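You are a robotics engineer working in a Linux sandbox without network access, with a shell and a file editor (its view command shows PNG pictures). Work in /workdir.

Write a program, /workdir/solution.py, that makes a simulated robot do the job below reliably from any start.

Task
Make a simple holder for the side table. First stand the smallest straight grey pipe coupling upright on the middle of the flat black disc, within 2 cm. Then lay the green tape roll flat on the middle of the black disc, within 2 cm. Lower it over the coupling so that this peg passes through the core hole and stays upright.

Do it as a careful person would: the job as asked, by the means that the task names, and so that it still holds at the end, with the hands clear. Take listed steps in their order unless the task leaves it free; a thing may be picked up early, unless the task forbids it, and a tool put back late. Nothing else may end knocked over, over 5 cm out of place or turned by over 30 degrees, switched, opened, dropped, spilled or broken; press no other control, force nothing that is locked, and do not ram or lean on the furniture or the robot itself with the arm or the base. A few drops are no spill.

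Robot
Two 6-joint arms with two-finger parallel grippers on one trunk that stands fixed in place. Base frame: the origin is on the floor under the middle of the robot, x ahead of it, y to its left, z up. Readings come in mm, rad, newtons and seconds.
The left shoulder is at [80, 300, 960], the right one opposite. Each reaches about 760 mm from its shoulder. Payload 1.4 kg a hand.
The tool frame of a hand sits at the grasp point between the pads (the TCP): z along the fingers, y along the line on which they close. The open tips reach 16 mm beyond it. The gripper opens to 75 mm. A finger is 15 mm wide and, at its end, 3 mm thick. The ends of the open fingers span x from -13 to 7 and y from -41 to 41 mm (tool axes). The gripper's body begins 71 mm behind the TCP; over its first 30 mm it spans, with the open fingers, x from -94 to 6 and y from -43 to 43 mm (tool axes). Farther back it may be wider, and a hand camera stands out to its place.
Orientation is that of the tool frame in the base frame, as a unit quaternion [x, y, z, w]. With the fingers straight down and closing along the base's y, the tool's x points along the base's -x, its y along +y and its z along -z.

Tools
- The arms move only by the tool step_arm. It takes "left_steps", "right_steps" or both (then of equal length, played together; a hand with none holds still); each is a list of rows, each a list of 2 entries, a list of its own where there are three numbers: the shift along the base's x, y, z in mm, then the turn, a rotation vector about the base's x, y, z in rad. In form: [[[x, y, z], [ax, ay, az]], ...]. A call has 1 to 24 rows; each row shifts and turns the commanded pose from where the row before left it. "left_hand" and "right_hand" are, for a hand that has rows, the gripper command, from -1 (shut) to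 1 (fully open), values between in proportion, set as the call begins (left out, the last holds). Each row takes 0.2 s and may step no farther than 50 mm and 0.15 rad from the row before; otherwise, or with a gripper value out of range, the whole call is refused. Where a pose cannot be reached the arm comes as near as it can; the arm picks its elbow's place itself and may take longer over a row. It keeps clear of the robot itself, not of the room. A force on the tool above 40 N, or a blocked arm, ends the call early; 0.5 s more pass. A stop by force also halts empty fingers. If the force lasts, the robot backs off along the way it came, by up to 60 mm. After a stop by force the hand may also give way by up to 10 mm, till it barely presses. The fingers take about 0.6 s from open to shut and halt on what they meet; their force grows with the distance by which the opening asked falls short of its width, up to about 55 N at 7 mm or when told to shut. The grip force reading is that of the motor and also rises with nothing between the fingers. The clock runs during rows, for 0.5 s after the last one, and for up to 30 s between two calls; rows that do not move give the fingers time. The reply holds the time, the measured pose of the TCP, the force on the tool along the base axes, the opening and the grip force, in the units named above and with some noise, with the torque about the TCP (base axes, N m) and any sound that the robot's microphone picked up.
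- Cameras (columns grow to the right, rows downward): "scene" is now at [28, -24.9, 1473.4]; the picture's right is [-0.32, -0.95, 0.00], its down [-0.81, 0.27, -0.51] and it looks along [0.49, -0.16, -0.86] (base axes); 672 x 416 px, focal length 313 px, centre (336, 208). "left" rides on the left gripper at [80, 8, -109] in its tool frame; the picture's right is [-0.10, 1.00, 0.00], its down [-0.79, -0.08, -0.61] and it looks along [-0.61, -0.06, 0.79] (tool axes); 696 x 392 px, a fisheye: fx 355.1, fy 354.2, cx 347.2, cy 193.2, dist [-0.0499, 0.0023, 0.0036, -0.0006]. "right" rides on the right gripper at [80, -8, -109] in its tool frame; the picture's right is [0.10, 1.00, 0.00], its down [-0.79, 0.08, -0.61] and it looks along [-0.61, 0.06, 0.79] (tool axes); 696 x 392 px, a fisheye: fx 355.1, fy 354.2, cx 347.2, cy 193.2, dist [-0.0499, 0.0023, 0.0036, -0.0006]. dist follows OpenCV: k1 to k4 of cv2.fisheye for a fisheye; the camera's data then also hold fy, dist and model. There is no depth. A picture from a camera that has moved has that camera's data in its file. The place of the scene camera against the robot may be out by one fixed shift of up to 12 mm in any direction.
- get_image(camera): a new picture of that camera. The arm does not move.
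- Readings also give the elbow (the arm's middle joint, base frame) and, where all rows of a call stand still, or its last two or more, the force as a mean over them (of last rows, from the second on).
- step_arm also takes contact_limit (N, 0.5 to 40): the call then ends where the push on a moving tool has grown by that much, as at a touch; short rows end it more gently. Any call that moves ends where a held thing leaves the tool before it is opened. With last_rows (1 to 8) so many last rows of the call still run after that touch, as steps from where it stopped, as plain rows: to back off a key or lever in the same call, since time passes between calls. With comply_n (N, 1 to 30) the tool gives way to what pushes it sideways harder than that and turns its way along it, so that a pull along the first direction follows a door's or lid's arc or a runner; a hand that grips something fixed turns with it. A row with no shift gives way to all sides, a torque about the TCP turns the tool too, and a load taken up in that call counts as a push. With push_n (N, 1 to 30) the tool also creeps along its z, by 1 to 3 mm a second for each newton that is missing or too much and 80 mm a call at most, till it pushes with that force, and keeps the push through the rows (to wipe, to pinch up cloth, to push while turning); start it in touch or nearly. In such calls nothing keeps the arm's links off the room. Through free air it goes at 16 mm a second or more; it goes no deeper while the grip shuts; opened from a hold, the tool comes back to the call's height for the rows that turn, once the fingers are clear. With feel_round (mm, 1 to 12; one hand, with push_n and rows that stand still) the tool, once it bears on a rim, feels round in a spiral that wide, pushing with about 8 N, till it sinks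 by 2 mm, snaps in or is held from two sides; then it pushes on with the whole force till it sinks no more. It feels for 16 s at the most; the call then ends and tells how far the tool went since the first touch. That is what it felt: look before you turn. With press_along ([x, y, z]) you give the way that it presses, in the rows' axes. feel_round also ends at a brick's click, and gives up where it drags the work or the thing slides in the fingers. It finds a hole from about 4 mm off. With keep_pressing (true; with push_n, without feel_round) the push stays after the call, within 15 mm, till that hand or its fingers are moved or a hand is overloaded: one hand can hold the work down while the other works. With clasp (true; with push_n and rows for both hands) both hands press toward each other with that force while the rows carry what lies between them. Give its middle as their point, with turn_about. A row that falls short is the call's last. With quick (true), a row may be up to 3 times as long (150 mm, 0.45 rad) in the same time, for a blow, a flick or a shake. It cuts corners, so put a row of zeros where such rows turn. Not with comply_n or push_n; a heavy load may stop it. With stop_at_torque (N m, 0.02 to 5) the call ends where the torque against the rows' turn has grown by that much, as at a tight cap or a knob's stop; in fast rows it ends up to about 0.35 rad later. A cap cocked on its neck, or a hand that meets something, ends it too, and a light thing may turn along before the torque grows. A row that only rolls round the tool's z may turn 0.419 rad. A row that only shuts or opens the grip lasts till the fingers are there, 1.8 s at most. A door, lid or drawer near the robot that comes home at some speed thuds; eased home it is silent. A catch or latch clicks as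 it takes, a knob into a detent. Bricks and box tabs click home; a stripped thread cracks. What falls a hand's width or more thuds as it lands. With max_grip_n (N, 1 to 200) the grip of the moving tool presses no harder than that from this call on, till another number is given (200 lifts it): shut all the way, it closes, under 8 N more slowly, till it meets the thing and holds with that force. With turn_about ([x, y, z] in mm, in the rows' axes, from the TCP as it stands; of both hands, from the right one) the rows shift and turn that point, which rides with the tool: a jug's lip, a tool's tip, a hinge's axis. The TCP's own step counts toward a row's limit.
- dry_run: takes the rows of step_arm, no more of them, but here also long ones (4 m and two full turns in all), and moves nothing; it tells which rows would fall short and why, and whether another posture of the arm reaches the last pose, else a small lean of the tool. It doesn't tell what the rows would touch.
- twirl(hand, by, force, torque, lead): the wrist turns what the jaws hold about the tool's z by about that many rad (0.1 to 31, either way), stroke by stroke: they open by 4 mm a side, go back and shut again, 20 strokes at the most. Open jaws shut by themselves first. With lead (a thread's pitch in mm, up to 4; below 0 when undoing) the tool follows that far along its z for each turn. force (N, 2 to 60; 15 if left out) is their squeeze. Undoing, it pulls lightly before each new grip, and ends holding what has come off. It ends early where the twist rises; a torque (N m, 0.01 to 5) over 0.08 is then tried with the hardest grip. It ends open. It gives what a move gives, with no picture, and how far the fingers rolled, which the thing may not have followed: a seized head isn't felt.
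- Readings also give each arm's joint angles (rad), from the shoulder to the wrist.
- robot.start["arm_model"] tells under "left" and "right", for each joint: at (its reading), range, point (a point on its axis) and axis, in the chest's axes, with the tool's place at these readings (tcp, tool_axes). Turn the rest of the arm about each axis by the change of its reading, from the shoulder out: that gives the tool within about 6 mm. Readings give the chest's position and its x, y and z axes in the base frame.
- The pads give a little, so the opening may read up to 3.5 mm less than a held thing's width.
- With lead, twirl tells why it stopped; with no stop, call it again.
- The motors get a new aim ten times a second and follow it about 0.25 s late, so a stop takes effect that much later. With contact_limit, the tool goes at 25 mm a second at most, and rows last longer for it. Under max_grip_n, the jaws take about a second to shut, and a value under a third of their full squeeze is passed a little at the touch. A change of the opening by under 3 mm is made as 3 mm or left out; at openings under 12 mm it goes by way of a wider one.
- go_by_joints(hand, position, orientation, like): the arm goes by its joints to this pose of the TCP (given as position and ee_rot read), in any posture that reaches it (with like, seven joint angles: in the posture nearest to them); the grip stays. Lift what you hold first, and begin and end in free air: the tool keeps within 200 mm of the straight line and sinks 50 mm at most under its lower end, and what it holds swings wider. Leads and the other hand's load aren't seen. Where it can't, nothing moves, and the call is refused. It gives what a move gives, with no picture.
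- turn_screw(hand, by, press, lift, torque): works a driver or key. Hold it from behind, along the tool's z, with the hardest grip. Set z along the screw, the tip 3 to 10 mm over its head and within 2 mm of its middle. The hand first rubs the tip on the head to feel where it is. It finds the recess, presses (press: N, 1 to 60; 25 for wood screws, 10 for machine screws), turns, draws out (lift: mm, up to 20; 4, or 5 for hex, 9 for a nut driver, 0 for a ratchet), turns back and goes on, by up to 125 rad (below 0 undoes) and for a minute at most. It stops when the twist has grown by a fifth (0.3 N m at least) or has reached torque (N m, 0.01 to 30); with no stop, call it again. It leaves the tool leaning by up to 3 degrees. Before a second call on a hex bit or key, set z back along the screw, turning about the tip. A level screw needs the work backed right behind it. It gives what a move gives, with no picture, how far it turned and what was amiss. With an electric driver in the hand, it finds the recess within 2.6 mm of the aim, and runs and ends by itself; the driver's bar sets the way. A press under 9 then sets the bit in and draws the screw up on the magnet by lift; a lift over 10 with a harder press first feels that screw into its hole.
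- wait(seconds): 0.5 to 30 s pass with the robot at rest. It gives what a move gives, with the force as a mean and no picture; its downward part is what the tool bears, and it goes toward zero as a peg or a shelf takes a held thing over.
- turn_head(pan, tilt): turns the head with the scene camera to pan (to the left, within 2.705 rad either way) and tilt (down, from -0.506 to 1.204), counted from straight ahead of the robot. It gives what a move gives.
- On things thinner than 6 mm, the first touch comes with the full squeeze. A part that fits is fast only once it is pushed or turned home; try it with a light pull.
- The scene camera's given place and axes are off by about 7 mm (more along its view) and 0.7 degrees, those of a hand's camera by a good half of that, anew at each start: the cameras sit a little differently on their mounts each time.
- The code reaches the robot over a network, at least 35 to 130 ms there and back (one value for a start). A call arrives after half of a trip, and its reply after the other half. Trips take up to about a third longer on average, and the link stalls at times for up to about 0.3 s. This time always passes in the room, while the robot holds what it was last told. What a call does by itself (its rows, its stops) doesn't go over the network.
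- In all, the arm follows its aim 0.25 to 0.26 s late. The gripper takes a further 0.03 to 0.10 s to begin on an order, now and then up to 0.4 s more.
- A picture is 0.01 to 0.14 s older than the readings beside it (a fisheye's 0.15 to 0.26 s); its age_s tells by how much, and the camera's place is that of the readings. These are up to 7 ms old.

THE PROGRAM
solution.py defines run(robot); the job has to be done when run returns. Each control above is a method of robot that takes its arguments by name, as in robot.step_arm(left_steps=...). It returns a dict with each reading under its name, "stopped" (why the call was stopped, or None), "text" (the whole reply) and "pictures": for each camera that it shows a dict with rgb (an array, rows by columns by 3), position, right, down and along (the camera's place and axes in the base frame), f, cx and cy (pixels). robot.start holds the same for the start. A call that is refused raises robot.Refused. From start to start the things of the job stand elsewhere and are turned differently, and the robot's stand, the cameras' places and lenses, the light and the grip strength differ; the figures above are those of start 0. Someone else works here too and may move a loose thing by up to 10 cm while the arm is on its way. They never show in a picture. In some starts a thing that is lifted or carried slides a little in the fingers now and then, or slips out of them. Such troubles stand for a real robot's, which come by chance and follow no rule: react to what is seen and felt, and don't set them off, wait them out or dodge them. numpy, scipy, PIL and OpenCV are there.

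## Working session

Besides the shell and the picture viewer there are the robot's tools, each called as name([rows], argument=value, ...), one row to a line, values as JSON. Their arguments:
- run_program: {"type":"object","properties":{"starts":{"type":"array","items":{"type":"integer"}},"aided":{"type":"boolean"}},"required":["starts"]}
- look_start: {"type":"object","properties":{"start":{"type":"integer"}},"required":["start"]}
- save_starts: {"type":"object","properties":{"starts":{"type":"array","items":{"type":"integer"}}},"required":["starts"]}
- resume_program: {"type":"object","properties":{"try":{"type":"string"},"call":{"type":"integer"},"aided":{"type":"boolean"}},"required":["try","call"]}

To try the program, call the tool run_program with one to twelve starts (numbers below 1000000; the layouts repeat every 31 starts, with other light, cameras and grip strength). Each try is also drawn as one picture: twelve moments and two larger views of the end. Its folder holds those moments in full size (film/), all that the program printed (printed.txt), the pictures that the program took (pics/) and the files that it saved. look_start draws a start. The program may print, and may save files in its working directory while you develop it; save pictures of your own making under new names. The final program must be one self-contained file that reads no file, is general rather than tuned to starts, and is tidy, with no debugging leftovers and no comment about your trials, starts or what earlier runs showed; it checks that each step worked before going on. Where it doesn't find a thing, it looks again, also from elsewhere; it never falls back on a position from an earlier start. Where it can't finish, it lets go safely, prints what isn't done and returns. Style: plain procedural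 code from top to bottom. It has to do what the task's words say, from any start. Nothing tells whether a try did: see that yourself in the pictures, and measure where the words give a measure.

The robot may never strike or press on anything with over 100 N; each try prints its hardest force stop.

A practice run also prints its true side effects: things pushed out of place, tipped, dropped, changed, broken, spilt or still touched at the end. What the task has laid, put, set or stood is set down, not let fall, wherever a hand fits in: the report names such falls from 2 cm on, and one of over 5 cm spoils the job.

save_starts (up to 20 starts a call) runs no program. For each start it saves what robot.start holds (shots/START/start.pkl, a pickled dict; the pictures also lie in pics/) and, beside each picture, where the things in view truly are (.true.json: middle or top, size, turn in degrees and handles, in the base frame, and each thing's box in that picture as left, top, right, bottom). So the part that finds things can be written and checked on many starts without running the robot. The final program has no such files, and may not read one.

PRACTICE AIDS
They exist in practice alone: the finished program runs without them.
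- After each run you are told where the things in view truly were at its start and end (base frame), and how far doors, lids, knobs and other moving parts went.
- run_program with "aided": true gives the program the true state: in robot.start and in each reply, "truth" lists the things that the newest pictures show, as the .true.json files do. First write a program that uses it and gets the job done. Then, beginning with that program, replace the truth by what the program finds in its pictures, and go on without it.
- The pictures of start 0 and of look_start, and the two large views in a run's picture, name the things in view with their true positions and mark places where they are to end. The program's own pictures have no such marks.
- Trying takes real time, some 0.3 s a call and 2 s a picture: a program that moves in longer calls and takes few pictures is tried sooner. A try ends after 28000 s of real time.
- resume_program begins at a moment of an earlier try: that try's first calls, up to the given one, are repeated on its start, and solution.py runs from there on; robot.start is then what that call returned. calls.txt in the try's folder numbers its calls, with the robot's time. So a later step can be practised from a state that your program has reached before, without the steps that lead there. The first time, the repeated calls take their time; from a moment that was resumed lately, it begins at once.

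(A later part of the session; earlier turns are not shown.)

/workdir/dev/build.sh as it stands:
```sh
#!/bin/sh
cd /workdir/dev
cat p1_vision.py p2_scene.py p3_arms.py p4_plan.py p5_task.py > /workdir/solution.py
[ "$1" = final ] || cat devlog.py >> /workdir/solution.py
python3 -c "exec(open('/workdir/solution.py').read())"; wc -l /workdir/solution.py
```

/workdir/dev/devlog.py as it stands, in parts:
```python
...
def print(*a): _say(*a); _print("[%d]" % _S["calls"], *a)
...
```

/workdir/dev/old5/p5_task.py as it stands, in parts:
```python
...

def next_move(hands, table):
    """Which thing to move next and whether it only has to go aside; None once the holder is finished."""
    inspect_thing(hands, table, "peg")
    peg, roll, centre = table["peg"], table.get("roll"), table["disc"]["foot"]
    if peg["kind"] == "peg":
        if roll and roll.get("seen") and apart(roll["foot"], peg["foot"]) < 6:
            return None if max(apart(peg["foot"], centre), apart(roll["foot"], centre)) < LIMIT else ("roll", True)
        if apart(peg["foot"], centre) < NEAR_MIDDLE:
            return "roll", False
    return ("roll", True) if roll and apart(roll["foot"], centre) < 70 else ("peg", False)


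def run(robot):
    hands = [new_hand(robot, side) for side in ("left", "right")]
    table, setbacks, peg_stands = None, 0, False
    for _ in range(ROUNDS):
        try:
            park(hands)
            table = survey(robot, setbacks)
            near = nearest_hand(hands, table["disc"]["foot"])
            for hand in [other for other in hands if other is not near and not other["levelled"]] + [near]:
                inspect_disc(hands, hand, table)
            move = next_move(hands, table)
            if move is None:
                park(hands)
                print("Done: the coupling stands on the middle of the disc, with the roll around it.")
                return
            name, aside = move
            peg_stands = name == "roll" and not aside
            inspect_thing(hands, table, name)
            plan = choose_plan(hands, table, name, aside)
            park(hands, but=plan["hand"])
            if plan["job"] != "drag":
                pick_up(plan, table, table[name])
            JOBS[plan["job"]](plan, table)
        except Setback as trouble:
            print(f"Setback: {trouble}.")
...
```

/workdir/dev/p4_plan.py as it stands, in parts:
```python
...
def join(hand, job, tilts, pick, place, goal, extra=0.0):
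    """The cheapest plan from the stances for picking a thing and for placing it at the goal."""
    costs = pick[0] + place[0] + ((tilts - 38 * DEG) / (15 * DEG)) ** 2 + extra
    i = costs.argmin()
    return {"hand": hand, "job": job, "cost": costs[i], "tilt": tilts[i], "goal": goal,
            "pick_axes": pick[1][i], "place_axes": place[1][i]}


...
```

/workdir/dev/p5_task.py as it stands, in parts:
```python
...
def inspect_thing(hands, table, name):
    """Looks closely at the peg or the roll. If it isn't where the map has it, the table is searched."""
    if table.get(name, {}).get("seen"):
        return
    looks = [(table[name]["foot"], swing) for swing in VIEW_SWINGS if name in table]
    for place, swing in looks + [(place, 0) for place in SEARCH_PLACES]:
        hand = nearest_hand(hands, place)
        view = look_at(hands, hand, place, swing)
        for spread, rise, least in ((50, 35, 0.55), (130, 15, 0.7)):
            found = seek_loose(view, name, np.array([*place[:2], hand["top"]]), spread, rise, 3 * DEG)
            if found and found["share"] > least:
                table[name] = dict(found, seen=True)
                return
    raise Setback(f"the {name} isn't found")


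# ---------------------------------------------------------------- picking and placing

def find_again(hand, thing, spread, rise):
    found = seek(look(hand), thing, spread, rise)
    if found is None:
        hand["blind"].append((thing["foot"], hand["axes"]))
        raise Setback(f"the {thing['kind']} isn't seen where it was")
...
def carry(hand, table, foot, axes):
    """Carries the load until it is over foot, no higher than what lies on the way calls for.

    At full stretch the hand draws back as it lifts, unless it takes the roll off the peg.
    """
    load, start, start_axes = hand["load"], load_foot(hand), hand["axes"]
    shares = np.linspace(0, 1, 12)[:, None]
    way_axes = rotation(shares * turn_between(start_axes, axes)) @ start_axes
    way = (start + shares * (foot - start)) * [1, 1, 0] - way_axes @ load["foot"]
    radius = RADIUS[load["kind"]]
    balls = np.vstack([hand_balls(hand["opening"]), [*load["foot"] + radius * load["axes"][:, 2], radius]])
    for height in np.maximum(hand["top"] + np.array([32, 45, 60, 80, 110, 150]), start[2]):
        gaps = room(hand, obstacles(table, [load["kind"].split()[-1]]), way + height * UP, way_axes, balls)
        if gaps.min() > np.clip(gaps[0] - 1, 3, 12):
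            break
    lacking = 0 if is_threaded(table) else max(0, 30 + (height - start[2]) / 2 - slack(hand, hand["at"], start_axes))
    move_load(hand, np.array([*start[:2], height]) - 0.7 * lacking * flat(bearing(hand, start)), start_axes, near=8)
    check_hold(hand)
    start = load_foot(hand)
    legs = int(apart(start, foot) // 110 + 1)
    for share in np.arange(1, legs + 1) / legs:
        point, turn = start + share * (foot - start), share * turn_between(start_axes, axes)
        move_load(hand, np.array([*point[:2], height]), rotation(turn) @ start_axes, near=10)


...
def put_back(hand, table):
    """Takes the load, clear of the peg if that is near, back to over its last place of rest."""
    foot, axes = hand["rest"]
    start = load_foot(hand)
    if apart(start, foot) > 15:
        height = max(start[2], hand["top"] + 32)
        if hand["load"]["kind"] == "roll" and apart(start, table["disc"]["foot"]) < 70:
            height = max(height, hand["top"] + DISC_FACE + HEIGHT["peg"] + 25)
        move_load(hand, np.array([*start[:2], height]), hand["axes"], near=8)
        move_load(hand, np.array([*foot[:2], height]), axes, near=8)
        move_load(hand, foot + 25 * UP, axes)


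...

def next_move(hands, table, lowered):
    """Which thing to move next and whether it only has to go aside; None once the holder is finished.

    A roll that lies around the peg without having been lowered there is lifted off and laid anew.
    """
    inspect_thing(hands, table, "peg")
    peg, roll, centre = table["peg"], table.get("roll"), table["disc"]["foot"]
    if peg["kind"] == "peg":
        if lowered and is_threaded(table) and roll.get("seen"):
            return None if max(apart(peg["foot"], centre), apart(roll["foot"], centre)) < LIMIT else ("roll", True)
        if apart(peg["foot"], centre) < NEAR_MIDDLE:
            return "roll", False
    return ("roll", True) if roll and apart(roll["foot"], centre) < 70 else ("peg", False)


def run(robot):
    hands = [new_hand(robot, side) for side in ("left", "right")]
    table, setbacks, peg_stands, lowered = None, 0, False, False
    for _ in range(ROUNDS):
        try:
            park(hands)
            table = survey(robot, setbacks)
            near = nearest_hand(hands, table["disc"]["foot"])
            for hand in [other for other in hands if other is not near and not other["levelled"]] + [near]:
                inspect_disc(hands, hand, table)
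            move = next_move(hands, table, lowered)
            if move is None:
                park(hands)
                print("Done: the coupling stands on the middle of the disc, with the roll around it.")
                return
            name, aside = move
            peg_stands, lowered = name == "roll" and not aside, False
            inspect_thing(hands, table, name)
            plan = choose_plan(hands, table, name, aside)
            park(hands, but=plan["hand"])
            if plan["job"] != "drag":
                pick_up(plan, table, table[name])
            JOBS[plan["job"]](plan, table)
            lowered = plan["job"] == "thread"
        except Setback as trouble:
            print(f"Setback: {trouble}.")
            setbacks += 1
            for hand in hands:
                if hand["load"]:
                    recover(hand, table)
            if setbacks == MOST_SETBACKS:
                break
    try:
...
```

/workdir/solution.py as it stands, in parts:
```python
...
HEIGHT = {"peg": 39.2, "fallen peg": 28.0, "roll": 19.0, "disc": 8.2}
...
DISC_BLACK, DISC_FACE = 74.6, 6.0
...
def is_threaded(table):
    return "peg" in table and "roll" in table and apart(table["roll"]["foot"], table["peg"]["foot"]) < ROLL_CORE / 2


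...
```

```bash
cd /workdir/dev; python3 - <<'E'
s=open('p5_task.py').read()
def rep(a,b):
    global s
    assert s.count(a)==1,a
    s=s.replace(a,b)
rep('''def next_move(hands, table, lowered):
    """Which thing to move next and whether it only has to go aside; None once the holder is finished.

    A roll that lies around the peg without having been lowered there is lifted off and laid anew.
    """
''','''def next_move(hands, table):
    """Which thing to move next and whether it only has to go aside; None once the holder is finished."""
''')
rep('if lowered and is_threaded(table) and roll.get("seen"):','if is_threaded(table) and roll.get("seen"):')
rep('table, setbacks, peg_stands, lowered = None, 0, False, False','table, setbacks, peg_stands = None, 0, False')
rep('next_move(hands, table, lowered)','next_move(hands, table)')
rep('peg_stands, lowered = name == "roll" and not aside, False','peg_stands = name == "roll" and not aside')
rep('''            lowered = plan["job"] == "thread"
''','')
rep('((50, 35, 0.55), (130, 15, 0.7))','((50, 8, 0.55), (130, 15, 0.7))')
rep('''    for height in np.maximum(hand["top"] + np.array([32, 45, 60, 80, 110, 150]), start[2]):
''','''    lowest = hand["top"] + CLEAR_OF_PEG if is_threaded(table) else start[2]
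    for height in np.maximum(hand["top"] + np.array([32, 45, 60, 80, 110, 150]), lowest):
''')
rep('hand["top"] + DISC_FACE + HEIGHT["peg"] + 25)','hand["top"] + CLEAR_OF_PEG)')
rep('''# ---------------------------------------------------------------- picking and placing

''','''# ---------------------------------------------------------------- picking and placing

CLEAR_OF_PEG = DISC_FACE + HEIGHT["peg"] + 25


''')
open('p5_task.py','w').write(s)
E
./build.sh; awk 'length>120' ../solution.py | head -3 | cut -c1-60; diff old5/p5_task.py p5_task.py
```

```text
1350 /workdir/solution.py
                _S["truth"] = {_NAMES[t["name"]]: t for t in
                extra = [l for l in r["text"].split("\n") if
                _say("   ", _S["calls"], "t%.0f" % r["time"]
89c89
<         for spread, rise, least in ((50, 35, 0.55), (130, 15, 0.7)):
---
>         for spread, rise, least in ((50, 8, 0.55), (130, 15, 0.7)):
98a99,101
> CLEAR_OF_PEG = DISC_FACE + HEIGHT["peg"] + 25
> 
> 
179c182,185
<     """Carries the load until it is over foot, no higher than what lies on the way calls for."""
---
>     """Carries the load until it is over foot, no higher than what lies on the way calls for.
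> 
>     At full stretch the hand draws back as it lifts, unless it takes the roll off the peg.
>     """
186c192,193
<     for height in np.maximum(hand["top"] + np.array([32, 45, 60, 80, 110, 150]), start[2]):
---
>     lowest = hand["top"] + CLEAR_OF_PEG if is_threaded(table) else start[2]
>     for height in np.maximum(hand["top"] + np.array([32, 45, 60, 80, 110, 150]), lowest):
190c197
<     lacking = max(0, 30 + 0.5 * (height - start[2]) - slack(hand, hand["at"], start_axes))
---
>     lacking = 0 if is_threaded(table) else max(0, 30 + (height - start[2]) / 2 - slack(hand, hand["at"], start_axes))
371c378
<             height = max(height, hand["top"] + DISC_FACE + HEIGHT["peg"] + 25)
---
>             height = max(height, hand["top"] + CLEAR_OF_PEG)
398c405
<         if roll and roll.get("seen") and apart(roll["foot"], peg["foot"]) < 6:
---
>         if is_threaded(table) and roll.get("seen"):
```

run_program(starts=[200,201,202,203,204,205,206,207,208,209,210,211])

```text
start 200: the program ran to its end; ended at 223 s after 169 calls; force stops 0; side effects: none; picture: runs/022_start200/film.png
truly, at the start (base frame, mm): pipe coupling middle [649.0, 377.0, 880.0], turned 166.0 degrees; reactor disc middle [741.0, 180.0, 863.0], turned -167.0 degrees; insulating tape middle [603.0, -3.0, 869.0], turned -150.0 degrees; thread tape middle [730.0, -61.0, 868.0], turned -180.0 degrees
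truly, at the end (base frame, mm): pipe coupling middle [733.0, 178.0, 886.0], turned 151.0 degrees; reactor disc middle [741.0, 180.0, 863.0], turned -167.0 degrees; insulating tape middle [734.0, 179.0, 876.0], turned -131.0 degrees
[19] PLAN left stand peg cost 3.9 tilt 60 [652. 376.] -> [736. 183.]
[78] PLAN left thread roll cost 11.1 tilt 56 [602.  -4.] -> [736. 182.]
[169] Done: the coupling stands on the middle of the disc, with the roll around it.
[169] cpu 24 pics 29

start 201: the program ran to its end; ended at 215 s after 162 calls; force stops 0; side effects: none; picture: runs/022_start201/film.png
truly, at the start (base frame, mm): pipe coupling middle [604.0, 56.0, 880.0], turned -7.0 degrees; reactor disc middle [706.0, -108.0, 863.0], turned -139.0 degrees; insulating tape middle [686.0, -353.0, 869.0], turned -154.0 degrees; thread tape middle [780.0, -384.0, 868.0], turned -180.0 degrees
truly, at the end (base frame, mm): pipe coupling middle [704.0, -109.0, 886.0], turned -25.0 degrees; reactor disc middle [706.0, -108.0, 863.0], turned -139.0 degrees; insulating tape middle [704.0, -110.0, 876.0], turned -133.0 degrees
[20] PLAN right stand peg cost 2.4 tilt 60 [605.  55.] -> [ 706. -111.]
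[79] PLAN right thread roll cost 6.0 tilt 56 [ 688. -353.] -> [ 705. -113.]
[162] Done: the coupling stands on the middle of the disc, with the roll around it.
[162] cpu 20 pics 28

start 202: the program ran to its end; ended at 207 s after 148 calls; force stops 0; side effects: none; picture: runs/022_start202/film.png
truly, at the start (base frame, mm): pipe coupling middle [532.0, 168.0, 880.0], turned -66.0 degrees; reactor disc middle [685.0, 73.0, 863.0], turned -95.0 degrees; insulating tape middle [572.0, -81.0, 869.0], turned -134.0 degrees; thread tape middle [683.0, -250.0, 868.0], turned -180.0 degrees
truly, at the end (base frame, mm): pipe coupling middle [689.0, 74.0, 886.0], turned -71.0 degrees; reactor disc middle [685.0, 73.0, 863.0], turned -95.0 degrees; insulating tape middle [689.0, 74.0, 876.0], turned -121.0 degrees
[19] PLAN left stand peg cost 1.8 tilt 58 [534. 174.] -> [688.  79.]
[76] PLAN left thread roll cost 4.1 tilt 56 [574. -79.] -> [689.  78.]
[148] Done: the coupling stands on the middle of the disc, with the roll around it.
[148] cpu 20 pics 28

start 203: the program ran to its end; ended at 252 s after 183 calls; force stops 0; side effects: none; picture: runs/022_start203/film.png
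truly, at the start (base frame, mm): pipe coupling middle [592.0, 325.0, 880.0], turned 16.0 degrees; reactor disc middle [643.0, 150.0, 863.0], turned 83.0 degrees; insulating tape middle [555.0, -111.0, 869.0], turned -127.0 degrees; thread tape middle [730.0, -151.0, 868.0], turned -180.0 degrees
truly, at the end (base frame, mm): pipe coupling middle [645.0, 151.0, 886.0], turned -2.0 degrees; reactor disc middle [643.0, 150.0, 863.0], turned 83.0 degrees; insulating tape middle [645.0, 150.0, 876.0], turned -102.0 degrees
[19] PLAN left stand peg cost 0.0 tilt 40 [593. 324.] -> [642. 141.]
[27] Setback: the peg isn't seen where it was.
[39] PLAN left stand peg cost 0.0 tilt 40 [515. 297.] -> [642. 140.]
[108] PLAN left thread roll cost 0.3 tilt 46 [ 556. -110.] -> [643. 140.]
[183] Done: the coupling stands on the middle of the disc, with the roll around it.
[183] cpu 24 pics 34

start 204: the program ran to its end; ended at 563 s after 369 calls; force stops 0; side effects: coupling tipped; picture: runs/022_start204/film.png
truly, at the start (base frame, mm): pipe coupling middle [544.0, 145.0, 880.0], turned -34.0 degrees; reactor disc middle [735.0, 75.0, 863.0], turned -3.0 degrees; insulating tape middle [563.0, -114.0, 869.0], turned -12.0 degrees; thread tape middle [772.0, -200.0, 868.0], turned -180.0 degrees
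truly, at the end (base frame, mm): pipe coupling middle [520.0, 341.0, 875.0], turned -11.0 degrees; reactor disc middle [735.0, 75.0, 863.0], turned -3.0 degrees; insulating tape middle [563.0, -114.0, 869.0], turned -12.0 degrees
[19] PLAN left stand peg cost 2.8 tilt 62 [543. 135.] -> [721.  66.]
[28] Setback: the peg isn't seen where it was.
[40] PLAN left stand peg cost 2.9 tilt 62 [528.  53.] -> [722.  67.]
[63] Setback: the left hand was stopped: stopped in row 6 (left hand): the held thing left the tool; the commanded pose is now the measured one.
[84] PLAN left right fallen peg cost 22.8 tilt 54 [659.  91.] -> [550. 200.]
[92] Setback: the fallen peg isn't seen where it was.
[108] PLAN left right fallen peg cost 21.3 tilt 54 [656.  92.] -> [550. 200.]
[120] Setback: the fallen peg isn't seen where it was.
[136] PLAN left shift fallen peg cost 29.1 tilt 54 [661.  91.] -> [589. 150.]
[192] PLAN left right fallen peg cost 9.8 tilt 54 [611. 144.] -> [550. 200.]
[201] Setback: the fallen peg isn't seen where it was.
[213] PLAN left right fallen peg cost 16.9 tilt 54 [594. 148.] -> [549. 200.]
[238] Setback: the left hand was stopped: stopped in row 23 (left hand): the held thing left the tool; the commanded pose is now the measured one.
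[255] PLAN left right fallen peg cost 13.6 tilt 54 [527. 340.] -> [547. 200.]
[261] Setback: the left hand can't reach far enough.
[272] PLAN left right fallen peg cost 13.6 tilt 54 [524. 340.] -> [547. 150.]
[278] Setback: the left hand can't reach far enough.
[289] PLAN left right fallen peg cost 13.6 tilt 54 [533. 340.] -> [548. 200.]
[298] Setback: the left hand doesn't get to its place.
[313] PLAN left right fallen peg cost 13.6 tilt 54 [532. 340.] -> [547. 200.]
[322] Setback: the left hand doesn't get to its place.
[337] PLAN left right fallen peg cost 13.6 tilt 54 [529. 341.] -> [547. 200.]
[346] Setback: the left hand doesn't get to its place.
[362] PLAN left right fallen peg cost 13.6 tilt 54 [530. 341.] -> [549. 200.]
[368] Setback: the left hand can't reach far enough.
[369] Not done: the coupling doesn't stand on the middle of the disc, and the roll doesn't lie around the coupling.
[369] cpu 77 pics 71

start 205: the program ran to its end; ended at 212 s after 180 calls; force stops 0; side effects: none; picture: runs/022_start205/film.png
truly, at the start (base frame, mm): pipe coupling middle [573.0, 409.0, 880.0], turned -57.0 degrees; reactor disc middle [575.0, 172.0, 863.0], turned 174.0 degrees; insulating tape middle [516.0, 33.0, 869.0], turned -91.0 degrees; thread tape middle [730.0, -120.0, 868.0], turned -180.0 degrees
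truly, at the end (base frame, mm): pipe coupling middle [580.0, 172.0, 886.0], turned -82.0 degrees; reactor disc middle [575.0, 172.0, 863.0], turned 174.0 degrees; insulating tape middle [579.0, 172.0, 876.0], turned -75.0 degrees
[19] PLAN left stand peg cost 0.0 tilt 38 [572. 414.] -> [576. 170.]
[103] PLAN left thread roll cost 0.1 tilt 38 [516.  27.] -> [578. 169.]
[180] Done: the coupling stands on the middle of the disc, with the roll around it.
[180] cpu 24 pics 30

start 206: the program ran to its end; ended at 333 s after 235 calls; force stops 0; side effects: none; picture: runs/022_start206/film.png
truly, at the start (base frame, mm): pipe coupling middle [512.0, 228.0, 880.0], turned -172.0 degrees; reactor disc middle [719.0, 47.0, 863.0], turned -165.0 degrees; insulating tape middle [560.0, -251.0, 869.0], turned 76.0 degrees; thread tape middle [730.0, -322.0, 868.0], turned -180.0 degrees
truly, at the end (base frame, mm): pipe coupling middle [710.0, 49.0, 886.0], turned 167.0 degrees; reactor disc middle [719.0, 47.0, 863.0], turned -165.0 degrees; insulating tape middle [713.0, 50.0, 876.0], turned 110.0 degrees
[19] PLAN left stand peg cost 2.7 tilt 62 [514. 230.] -> [711.  50.]
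[28] Setback: the peg isn't seen where it was.
[40] PLAN left stand peg cost 2.8 tilt 62 [580. 295.] -> [711.  51.]
[103] PLAN right shift roll cost 5.7 tilt 38 [ 562. -245.] -> [ 535. -150.]
[163] PLAN left thread roll cost 5.8 tilt 58 [ 537. -143.] -> [712.  49.]
[235] Done: the coupling stands on the middle of the disc, with the roll around it.
[235] cpu 35 pics 42

start 207: the program ran to its end; ended at 203 s after 161 calls; force stops 0; side effects: none; picture: runs/022_start207/film.png
truly, at the start (base frame, mm): pipe coupling middle [669.0, 362.0, 880.0], turned -68.0 degrees; reactor disc middle [620.0, 214.0, 863.0], turned 59.0 degrees; insulating tape middle [550.0, -81.0, 869.0], turned 92.0 degrees; thread tape middle [730.0, -69.0, 868.0], turned -180.0 degrees; pipe coupling middle [691.0, 679.0, 892.0], turned -176.0 degrees
truly, at the end (base frame, mm): pipe coupling middle [623.0, 212.0, 886.0], turned -104.0 degrees; reactor disc middle [620.0, 214.0, 863.0], turned 59.0 degrees; insulating tape middle [622.0, 212.0, 876.0], turned 121.0 degrees
[19] PLAN left stand peg cost 1.2 tilt 42 [673. 363.] -> [621. 207.]
[83] PLAN left thread roll cost 0.1 tilt 42 [553. -96.] -> [622. 206.]
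[161] Done: the coupling stands on the middle of the disc, with the roll around it.
[161] cpu 19 pics 29

start 208: the program ran to its end; ended at 1401 s after 542 calls; force stops 0; side effects: coupling tipped; picture: runs/022_start208/film.png
truly, at the start (base frame, mm): pipe coupling middle [603.0, 133.0, 880.0], turned -9.0 degrees; reactor disc middle [597.0, -73.0, 863.0], turned 37.0 degrees; insulating tape middle [574.0, -316.0, 869.0], turned -124.0 degrees; thread tape middle [730.0, -342.0, 868.0], turned -180.0 degrees; parts tray middle [720.0, 570.0, 915.0], turned -177.0 degrees; pipe elbow middle [786.0, 495.0, 883.0], turned -167.0 degrees
truly, at the end (base frame, mm): pipe coupling middle [159.0, -52.0, 61.0], turned -12.0 degrees; reactor disc middle [597.0, -73.0, 863.0], turned 37.0 degrees; insulating tape middle [574.0, -316.0, 869.0], turned -124.0 degrees
[20] PLAN left stand peg cost 1.0 tilt 52 [602. 130.] -> [598. -72.]
[29] Setback: the peg isn't seen where it was.
[42] PLAN right stand peg cost 0.4 tilt 48 [567.  90.] -> [598. -71.]
[65] Setback: the right hand was stopped: stopped in row 4 (right hand): the held thing left the tool; the commanded pose is now the measured one.
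[118] Setback: the peg isn't found.
[165] Setback: the peg isn't found.
[212] Setback: the peg isn't found.
[259] Setback: the peg isn't found.
[306] Setback: the peg isn't found.
[353] Setback: the peg isn't found.
[400] Setback: the peg isn't found.
[447] Setback: the peg isn't found.
[494] Setback: the peg isn't found.
[541] Setback: the peg isn't found.
[542] Not done: the coupling doesn't stand on the middle of the disc, and the roll doesn't lie around the coupling.
[542] cpu 560 pics 134

start 209: the program ran to its end; ended at 208 s after 160 calls; force stops 0; side effects: none; picture: runs/022_start209/film.png
truly, at the start (base frame, mm): pipe coupling middle [602.0, 368.0, 880.0], turned -56.0 degrees; reactor disc middle [630.0, 181.0, 863.0], turned 108.0 degrees; insulating tape middle [592.0, -20.0, 869.0], turned -178.0 degrees; thread tape middle [730.0, -76.0, 868.0], turned -180.0 degrees
truly, at the end (base frame, mm): pipe coupling middle [633.0, 180.0, 886.0], turned -87.0 degrees; reactor disc middle [630.0, 181.0, 863.0], turned 108.0 degrees; insulating tape middle [632.0, 180.0, 876.0], turned -160.0 degrees
[19] PLAN left stand peg cost 1.5 tilt 50 [602. 365.] -> [630. 173.]
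[87] PLAN left thread roll cost 0.0 tilt 40 [590.  -7.] -> [632. 174.]
[160] Done: the coupling stands on the middle of the disc, with the roll around it.
[160] cpu 22 pics 28

start 210: the program ran to its end; ended at 288 s after 222 calls; force stops 0; side effects: none; picture: runs/022_start210/film.png
truly, at the start (base frame, mm): pipe coupling middle [556.0, 324.0, 880.0], turned 146.0 degrees; reactor disc middle [606.0, 187.0, 863.0], turned 8.0 degrees; insulating tape middle [687.0, -56.0, 869.0], turned 7.0 degrees; thread tape middle [773.0, -200.0, 868.0], turned -180.0 degrees; pipe coupling middle [691.0, 729.0, 892.0], turned -176.0 degrees
truly, at the end (base frame, mm): pipe coupling middle [607.0, 186.0, 886.0], turned 131.0 degrees; reactor disc middle [606.0, 187.0, 863.0], turned 8.0 degrees; insulating tape middle [608.0, 187.0, 876.0], turned 35.0 degrees
[19] PLAN left stand peg cost 0.0 tilt 38 [556. 324.] -> [607. 182.]
[88] PLAN right shift roll cost 0.7 tilt 50 [687. -53.] -> [534. -50.]
[148] PLAN left thread roll cost 0.0 tilt 38 [548. -47.] -> [608. 182.]
[222] Done: the coupling stands on the middle of the disc, with the roll around it.
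[222] cpu 26 pics 37

start 211: the program ran to its end; ended at 197 s after 154 calls; force stops 0; side effects: none; picture: runs/022_start211/film.png
truly, at the start (base frame, mm): pipe coupling middle [662.0, 281.0, 880.0], turned 118.0 degrees; reactor disc middle [661.0, -56.0, 863.0], turned 101.0 degrees; insulating tape middle [587.0, -248.0, 869.0], turned 130.0 degrees; thread tape middle [730.0, -211.0, 868.0], turned -180.0 degrees
truly, at the end (base frame, mm): pipe coupling middle [664.0, -60.0, 886.0], turned 84.0 degrees; reactor disc middle [661.0, -56.0, 863.0], turned 101.0 degrees; insulating tape middle [665.0, -59.0, 876.0], turned 147.0 degrees
[20] PLAN left stand peg cost 4.9 tilt 60 [663. 289.] -> [659. -49.]
[82] PLAN right thread roll cost 1.2 tilt 54 [ 588. -246.] -> [662. -54.]
[154] Done: the coupling stands on the middle of the disc, with the roll around it.
[154] cpu 21 pics 28
```

```bash
cd /workdir/runs; awk '/PLAN right stand/{f=1} f' 022_start208/dev.txt | cut -c1-230 | head -48; grep -n "^6[0-9]\b\|^ *6[0-9][ :.]" 022_start208/calls.txt | cut -c1-250 | head; ls 022_start208/film
```

```text
PLAN right stand peg cost 0.4 tilt 48 [567.  90.] -> [598. -71.]
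    43 t84 l cmd [-197.8  259.5   -1.7] [-0.9 15.2 47.5] at [264.0, 396.6, 994.6] F [ 2. -1.  1.] g 75.0 
pick_up call 43
    44 t89 r cmd [241.6 439.5   0.3] [  4.  -40.3  61.2] at [502.1, 36.9, 999.7] F [-5. -4. -2.] g 75.0 
    45 t91 r cmd [0. 0. 0.]  at [501.9, 37.6, 999.7] F [-3. -1.  0.] g 52.0 
    46 t92 r cmd [ -1.8   1.  -53.7]  at [502.9, 39.5, 951.3] F [-3. -3.  2.] g 52.0 
  pic 10 peg foot [566.3  94.7 867. ] moved [-0.9  4.5  4.3] lean [0.4 0.3] share 0.83 73
    49 t95 r cmd [ 40.1  37.3 -22.8]  at [540.8, 75.9, 927.4] F [-6. -5. -2.] g 52.0 
  pic 11 peg foot [566.2  96.4 867.6] moved [-0.1  1.7  0.6] lean [-0.   1.1] share 0.83 60
    52 t98 r cmd [ 21.6  17.5 -14.6]  at [562.9, 94.3, 912.9] F [-7. -6. -1.] g 52.0 
  pic 12 peg foot [565.3  96.4 868.3] moved [-0.9 -0.1  0.7] lean [-0.2  1.3] share 0.87 62
    55 t100 r cmd [ -1.4  -1.  -11.5]  at [562.2, 94.0, 903.1] F [2. 1. 3.] g 52.0 
  pic 13 peg foot [564.6  95.4 868.3] moved [-0.7 -0.9 -0. ] lean [-0.2  1.3] share 0.85 61
    58 t104 r cmd [0. 0. 0.]  at [562.5, 94.7, 903.1] F [-6. -6. -0.] g 30.1 
carry call 58
    59 t106 r cmd [-5.7 -4.5 26.5]  at [555.8, 89.5, 905.9] F [ 4.  2. -1.] g 30.1 
    60 t107 r cmd [ 0.3  0.6 23.6] [ 1.4 -3.  -0.1] at [554.9, 89.2, 938.2] F [4. 3. 1.] g 30.1 
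    61 t108 r cmd [ 0.7  0.4 -6.1]  at [555.5, 89.5, 936.1] F [5. 2. 2.] g 30.1 
  pic 14 peg foot [558.1  92.4 901.7] moved [0.1 0.9 0.3] lean [-0.2 -0.6] share 0.73 53
  load in tool [24.   0.9 24.9] [-76.7   0.4 -64.1] slack 39 tilt 50.4
    64 t112 r cmd [-15.2 -73.1  -7. ] [ 0.3  0.6 -4.9] at [539.6, 19.7, 923.2] F [ 4.  2. -1.] g 26.8 
    65 t113 r cmd [-15.  -76.3   5.9] [ 0.6 -0.4 -5. ] at [526.4, -49.3, 930.3] F [ 1.  1. -1.] g 1.5 stopped in row 4 (right hand): the held thing left the tool; the commanded pose is now the measured one
Setback: the right hand was stopped: stopped in row 4 (right hand): the held thing left the tool; the commanded pose is now the measured one.
recover call 65
let_go call 68
    69 t122 r cmd [0. 0. 0.]  at [526.2, -49.2, 929.9] F [-1.  0.  0.] g 52.4 
    70 t123 r cmd [ 0.  0. 12.]  at [524.3, -50.6, 931.1] F [-0.  1. -2.] g 52.4 
    71 t124 r cmd [-30.8 -16.6  40. ]  at [498.7, -63.6, 980.2] F [ 4.  2. -0.] g 52.4 
    72 t128 r cmd [-238.7 -336.4   17.6] [ -0.8  41.9 -52.4] at [257.9, -402.3, 998.4] F [ 1.  1. -0.] g 52.4 
scene {'disc': array([596.4, -84.7, 864.4]), 'edge': 474.0, 'roll': array([ 569.6, -327.6,  864.4]), 'clutter': 119}
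scene {'disc': array([598.6, -84.1, 863.5]), 'edge': 478.0, 'roll': array([ 572.1, -327.4,  863.5]), 'clutter': 133}
scene {'disc': array([598.7, -81.8, 864. ]), 'edge': 478.0, 'roll': array([ 572.5, -325.1,  864. ]), 'clutter': 119}
    79 t138 r cmd [227.2 272.9  -0.6] [ -0.6 -15.5  48.1] at [484.7, -132.4, 1001.6] F [-6. -3. -2.] g 52.4 
    80 t140 r cmd [0. 0. 0.]  at [484.9, -133.7, 1001.9] F [ 0. -1. -2.] g 75.0 
  pic 18 disc foot [598.8 -73.4 862.9] moved [ 2.4 11.3  0.1] lean [ 0.  -0.1] share 0.98 123
  pic 18 roll foot [598.5 -73.5 868.6] moved [0. 0. 0.] lean [0. 0.] share 0.00 0
  pic 18 peg foot [601.  -73.5 868.6] moved [2.5 0.  0. ] lean [0. 0.] share 0.11 10
inspected right lean [ 1.1  1.1 -0.5] top 862.6 mount [  77.8   -9.5 -109.5] 75.0
    83 t147 r cmd [-224.9 -266.3   -4.3] [  1.   15.7 -47.6] at [262.0, -396.7, 994.7] F [ 3. -1.  2.] g 75.0 
    84 t150 l cmd [ 214.4 -262.4    0.5] [  0.4 -15.1 -47.2] at [476.8, 137.1, 995.8] F [-5.  3. -3.] g 75.0 
    85 t152 l cmd [0. 0. 0.]  at [476.9, 137.0, 995.9] F [-5.  2. -3.] g 75.0 
  pic 19 peg foot [555.8 109.1 882.4] moved [-34.2  19.1  22.3] lean [-1.1  2. ] share 0.00 0
  pic 19 peg foot [624.5 -30.3 842.3] moved [  34.5 -120.3  -17.9] lean [-4.4  3. ] share 0.35 19
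    88 t162 l cmd [43.  16.8 -0.8] [0.1 0.2 3.2] at [519.5, 150.9, 997.3] F [ 1. -1.  0.] g 75.0 
    89 t164 l cmd [0. 0. 0.]  at [519.6, 151.2, 997.1] F [-4.  0. -0.] g 75.0 
  pic 20 peg foot [701.1  98.5 884.1] moved [-18.9   8.5  24. ] lean [0.3 2.4] share 0.00 0
  pic 20 peg foot [696.3 100.  887. ] moved [-23.7  10.   26.9] lean [0.3 1.2] share 0.00 0
    92 t175 l cmd [-259.6  248.8   -2. ] [-1.1 15.4 44.6] at [263.0, 401.4, 991.0] F [ 4. -1. -0.] g 75.0 
60:60 106.8 s step_arm
61:61 107.8 s step_arm
62:62 107.8 s get_image
63:63 109.0 s wait
64:64 111.6 s step_arm
65:65 113.1 s step_arm
66:66 115.2 s wait
67:67 117.3 s wait
68:68 119.4 s wait
69:69 121.6 s step_arm
00_0s.png
01_89s.png
02_162s.png
03_375s.png
04_495s.png
05_642s.png
06_775s.png
07_970s.png
08_1003s.png
09_1142s.png
10_1273s.png
11_1401s.png
```

View /workdir/runs/022_start204/film.png

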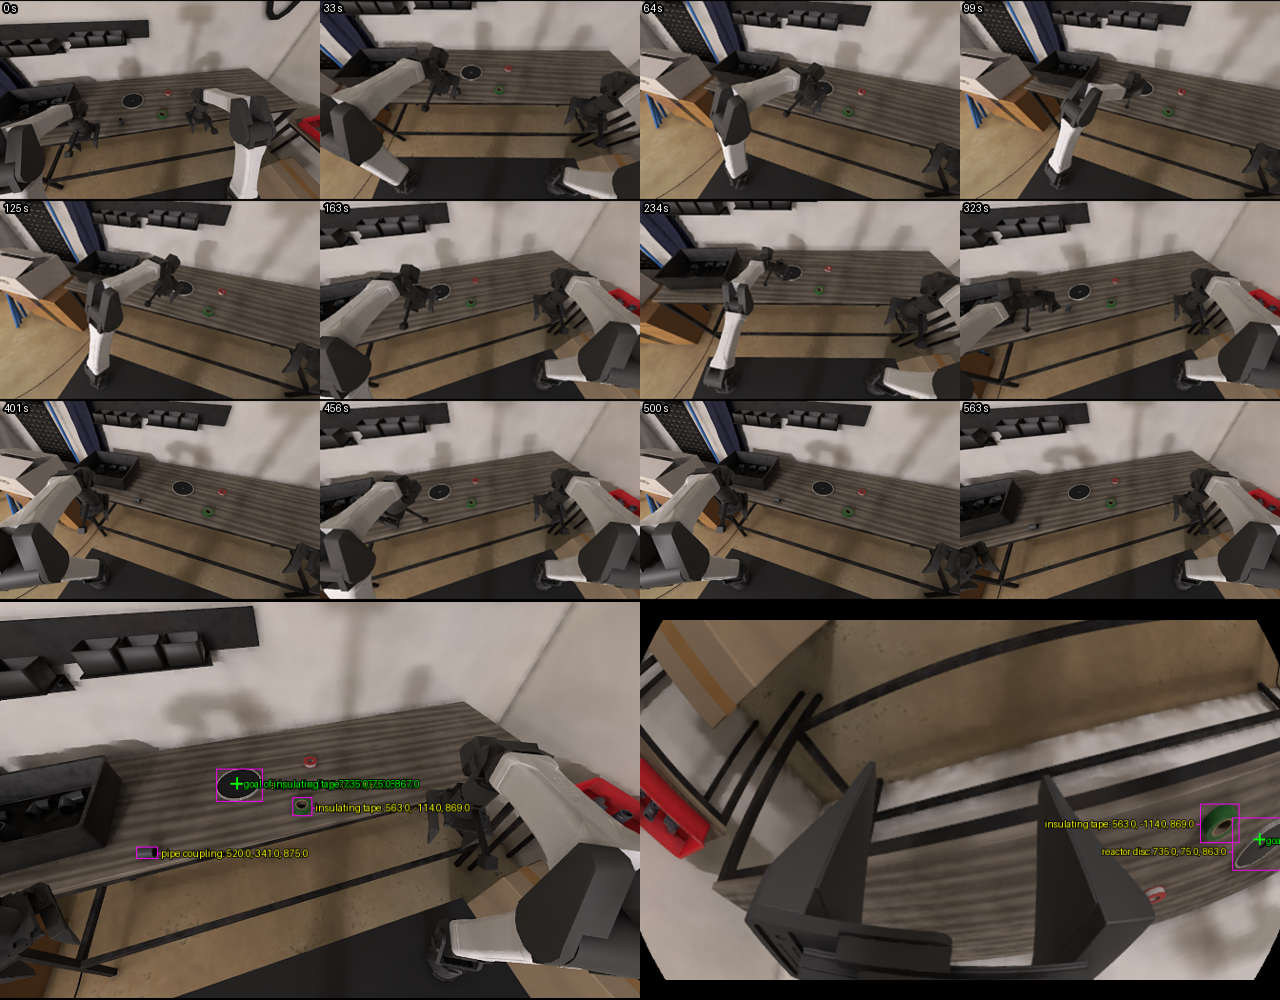

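```bash
cd /workdir/dev; cat > t_slips.py <<'E'
import glob,re,sys
for f in sorted(glob.glob('../runs/*/dev.txt')):
    if f.split('/')[2]<sys.argv[1]: continue
    L=open(f).read().split('\n'); plan=None; npk={}
    for i,l in enumerate(L):
        if l.startswith('PLAN'): plan=l
        if l.startswith('carry call'): c0=i
        if l.startswith('Setback') and plan and ('left the tool' in l or "in the fingers" in l or 'fingertips' in l):
            moves=[m for m in L[c0:i] if ' cmd ' in m]
            nxt=next((m for m in L[i+1:] if m.startswith(('PLAN','Not done','Done'))),'')
            at=re.search(r' at (\[.*?\])',moves[-1]).group(1) if moves else ''
            gs=[re.search(r' g ([\d.]+)',m).group(1) for m in [L[c0-1]]+moves if ' g ' in m]
            p=plan.split()
            print(f.split('/')[2],' '.join(p[2:p.index('cost')]),'tilt',p[p.index('tilt')+1],'n',len(moves),at,'g',gs[0],gs[-2:],l[9:30][-14:],'=>',' '.join(nxt.split()[2:5]),nxt[nxt.find('['):nxt.find(']')+1])
E
python3 t_slips.py 008 | grep -v "roll tilt"; echo; python3 t_slips.py 008 | grep -c "roll tilt"; ls ../runs | awk -F_ '$1>=8' | wc -l
```

```text
012_start30 stand peg tilt 40 n 4 [597.2, 212.0, 931.6] g 28.9 ['28.9', '0.0'] t hand was sto => right fallen peg [545. 276.]
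012_start31 stand peg tilt 46 n 3 [577.7, 54.1, 925.2] g 29.2 ['29.2', '10.2'] t hand was sto => stand peg cost [603.  75.]
013_start24 stand peg tilt 38 n 35 [606.0, 189.0, 908.5] g 30.8 ['30.8', '30.8']  isn't seen in => stand peg cost [653. 325.]
015_start59 stand peg tilt 46 n 4 [575.8, 185.8, 937.2] g 28.6 ['28.6', '0.0'] t hand was sto => stand peg cost [592. 178.]
019_start22 stand peg tilt 54 n 1 [596.8, 136.3, 913.5] g 28.8 ['28.8', '0.0'] t hand was sto => stand peg cost [576. 143.]
019_start25 stand peg tilt 60 n 5 [600.1, 63.0, 934.7] g 29.2 ['29.2', '1.4'] t hand was sto => right fallen peg [587. 183.]
022_start204 stand peg tilt 62 n 3 [631.8, 77.9, 944.9] g 28.9 ['28.9', '0.0'] t hand was sto => right fallen peg [659.  91.]
022_start204 right fallen peg tilt 54 n 4 [520.8, 205.7, 1010.7] g 30.6 ['30.6', '0.0'] t hand was sto => right fallen peg [527. 340.]
022_start208 stand peg tilt 48 n 5 [526.4, -49.3, 930.3] g 30.1 ['26.8', '1.5'] ht hand was st => the coupling doesn't 

20
113
```

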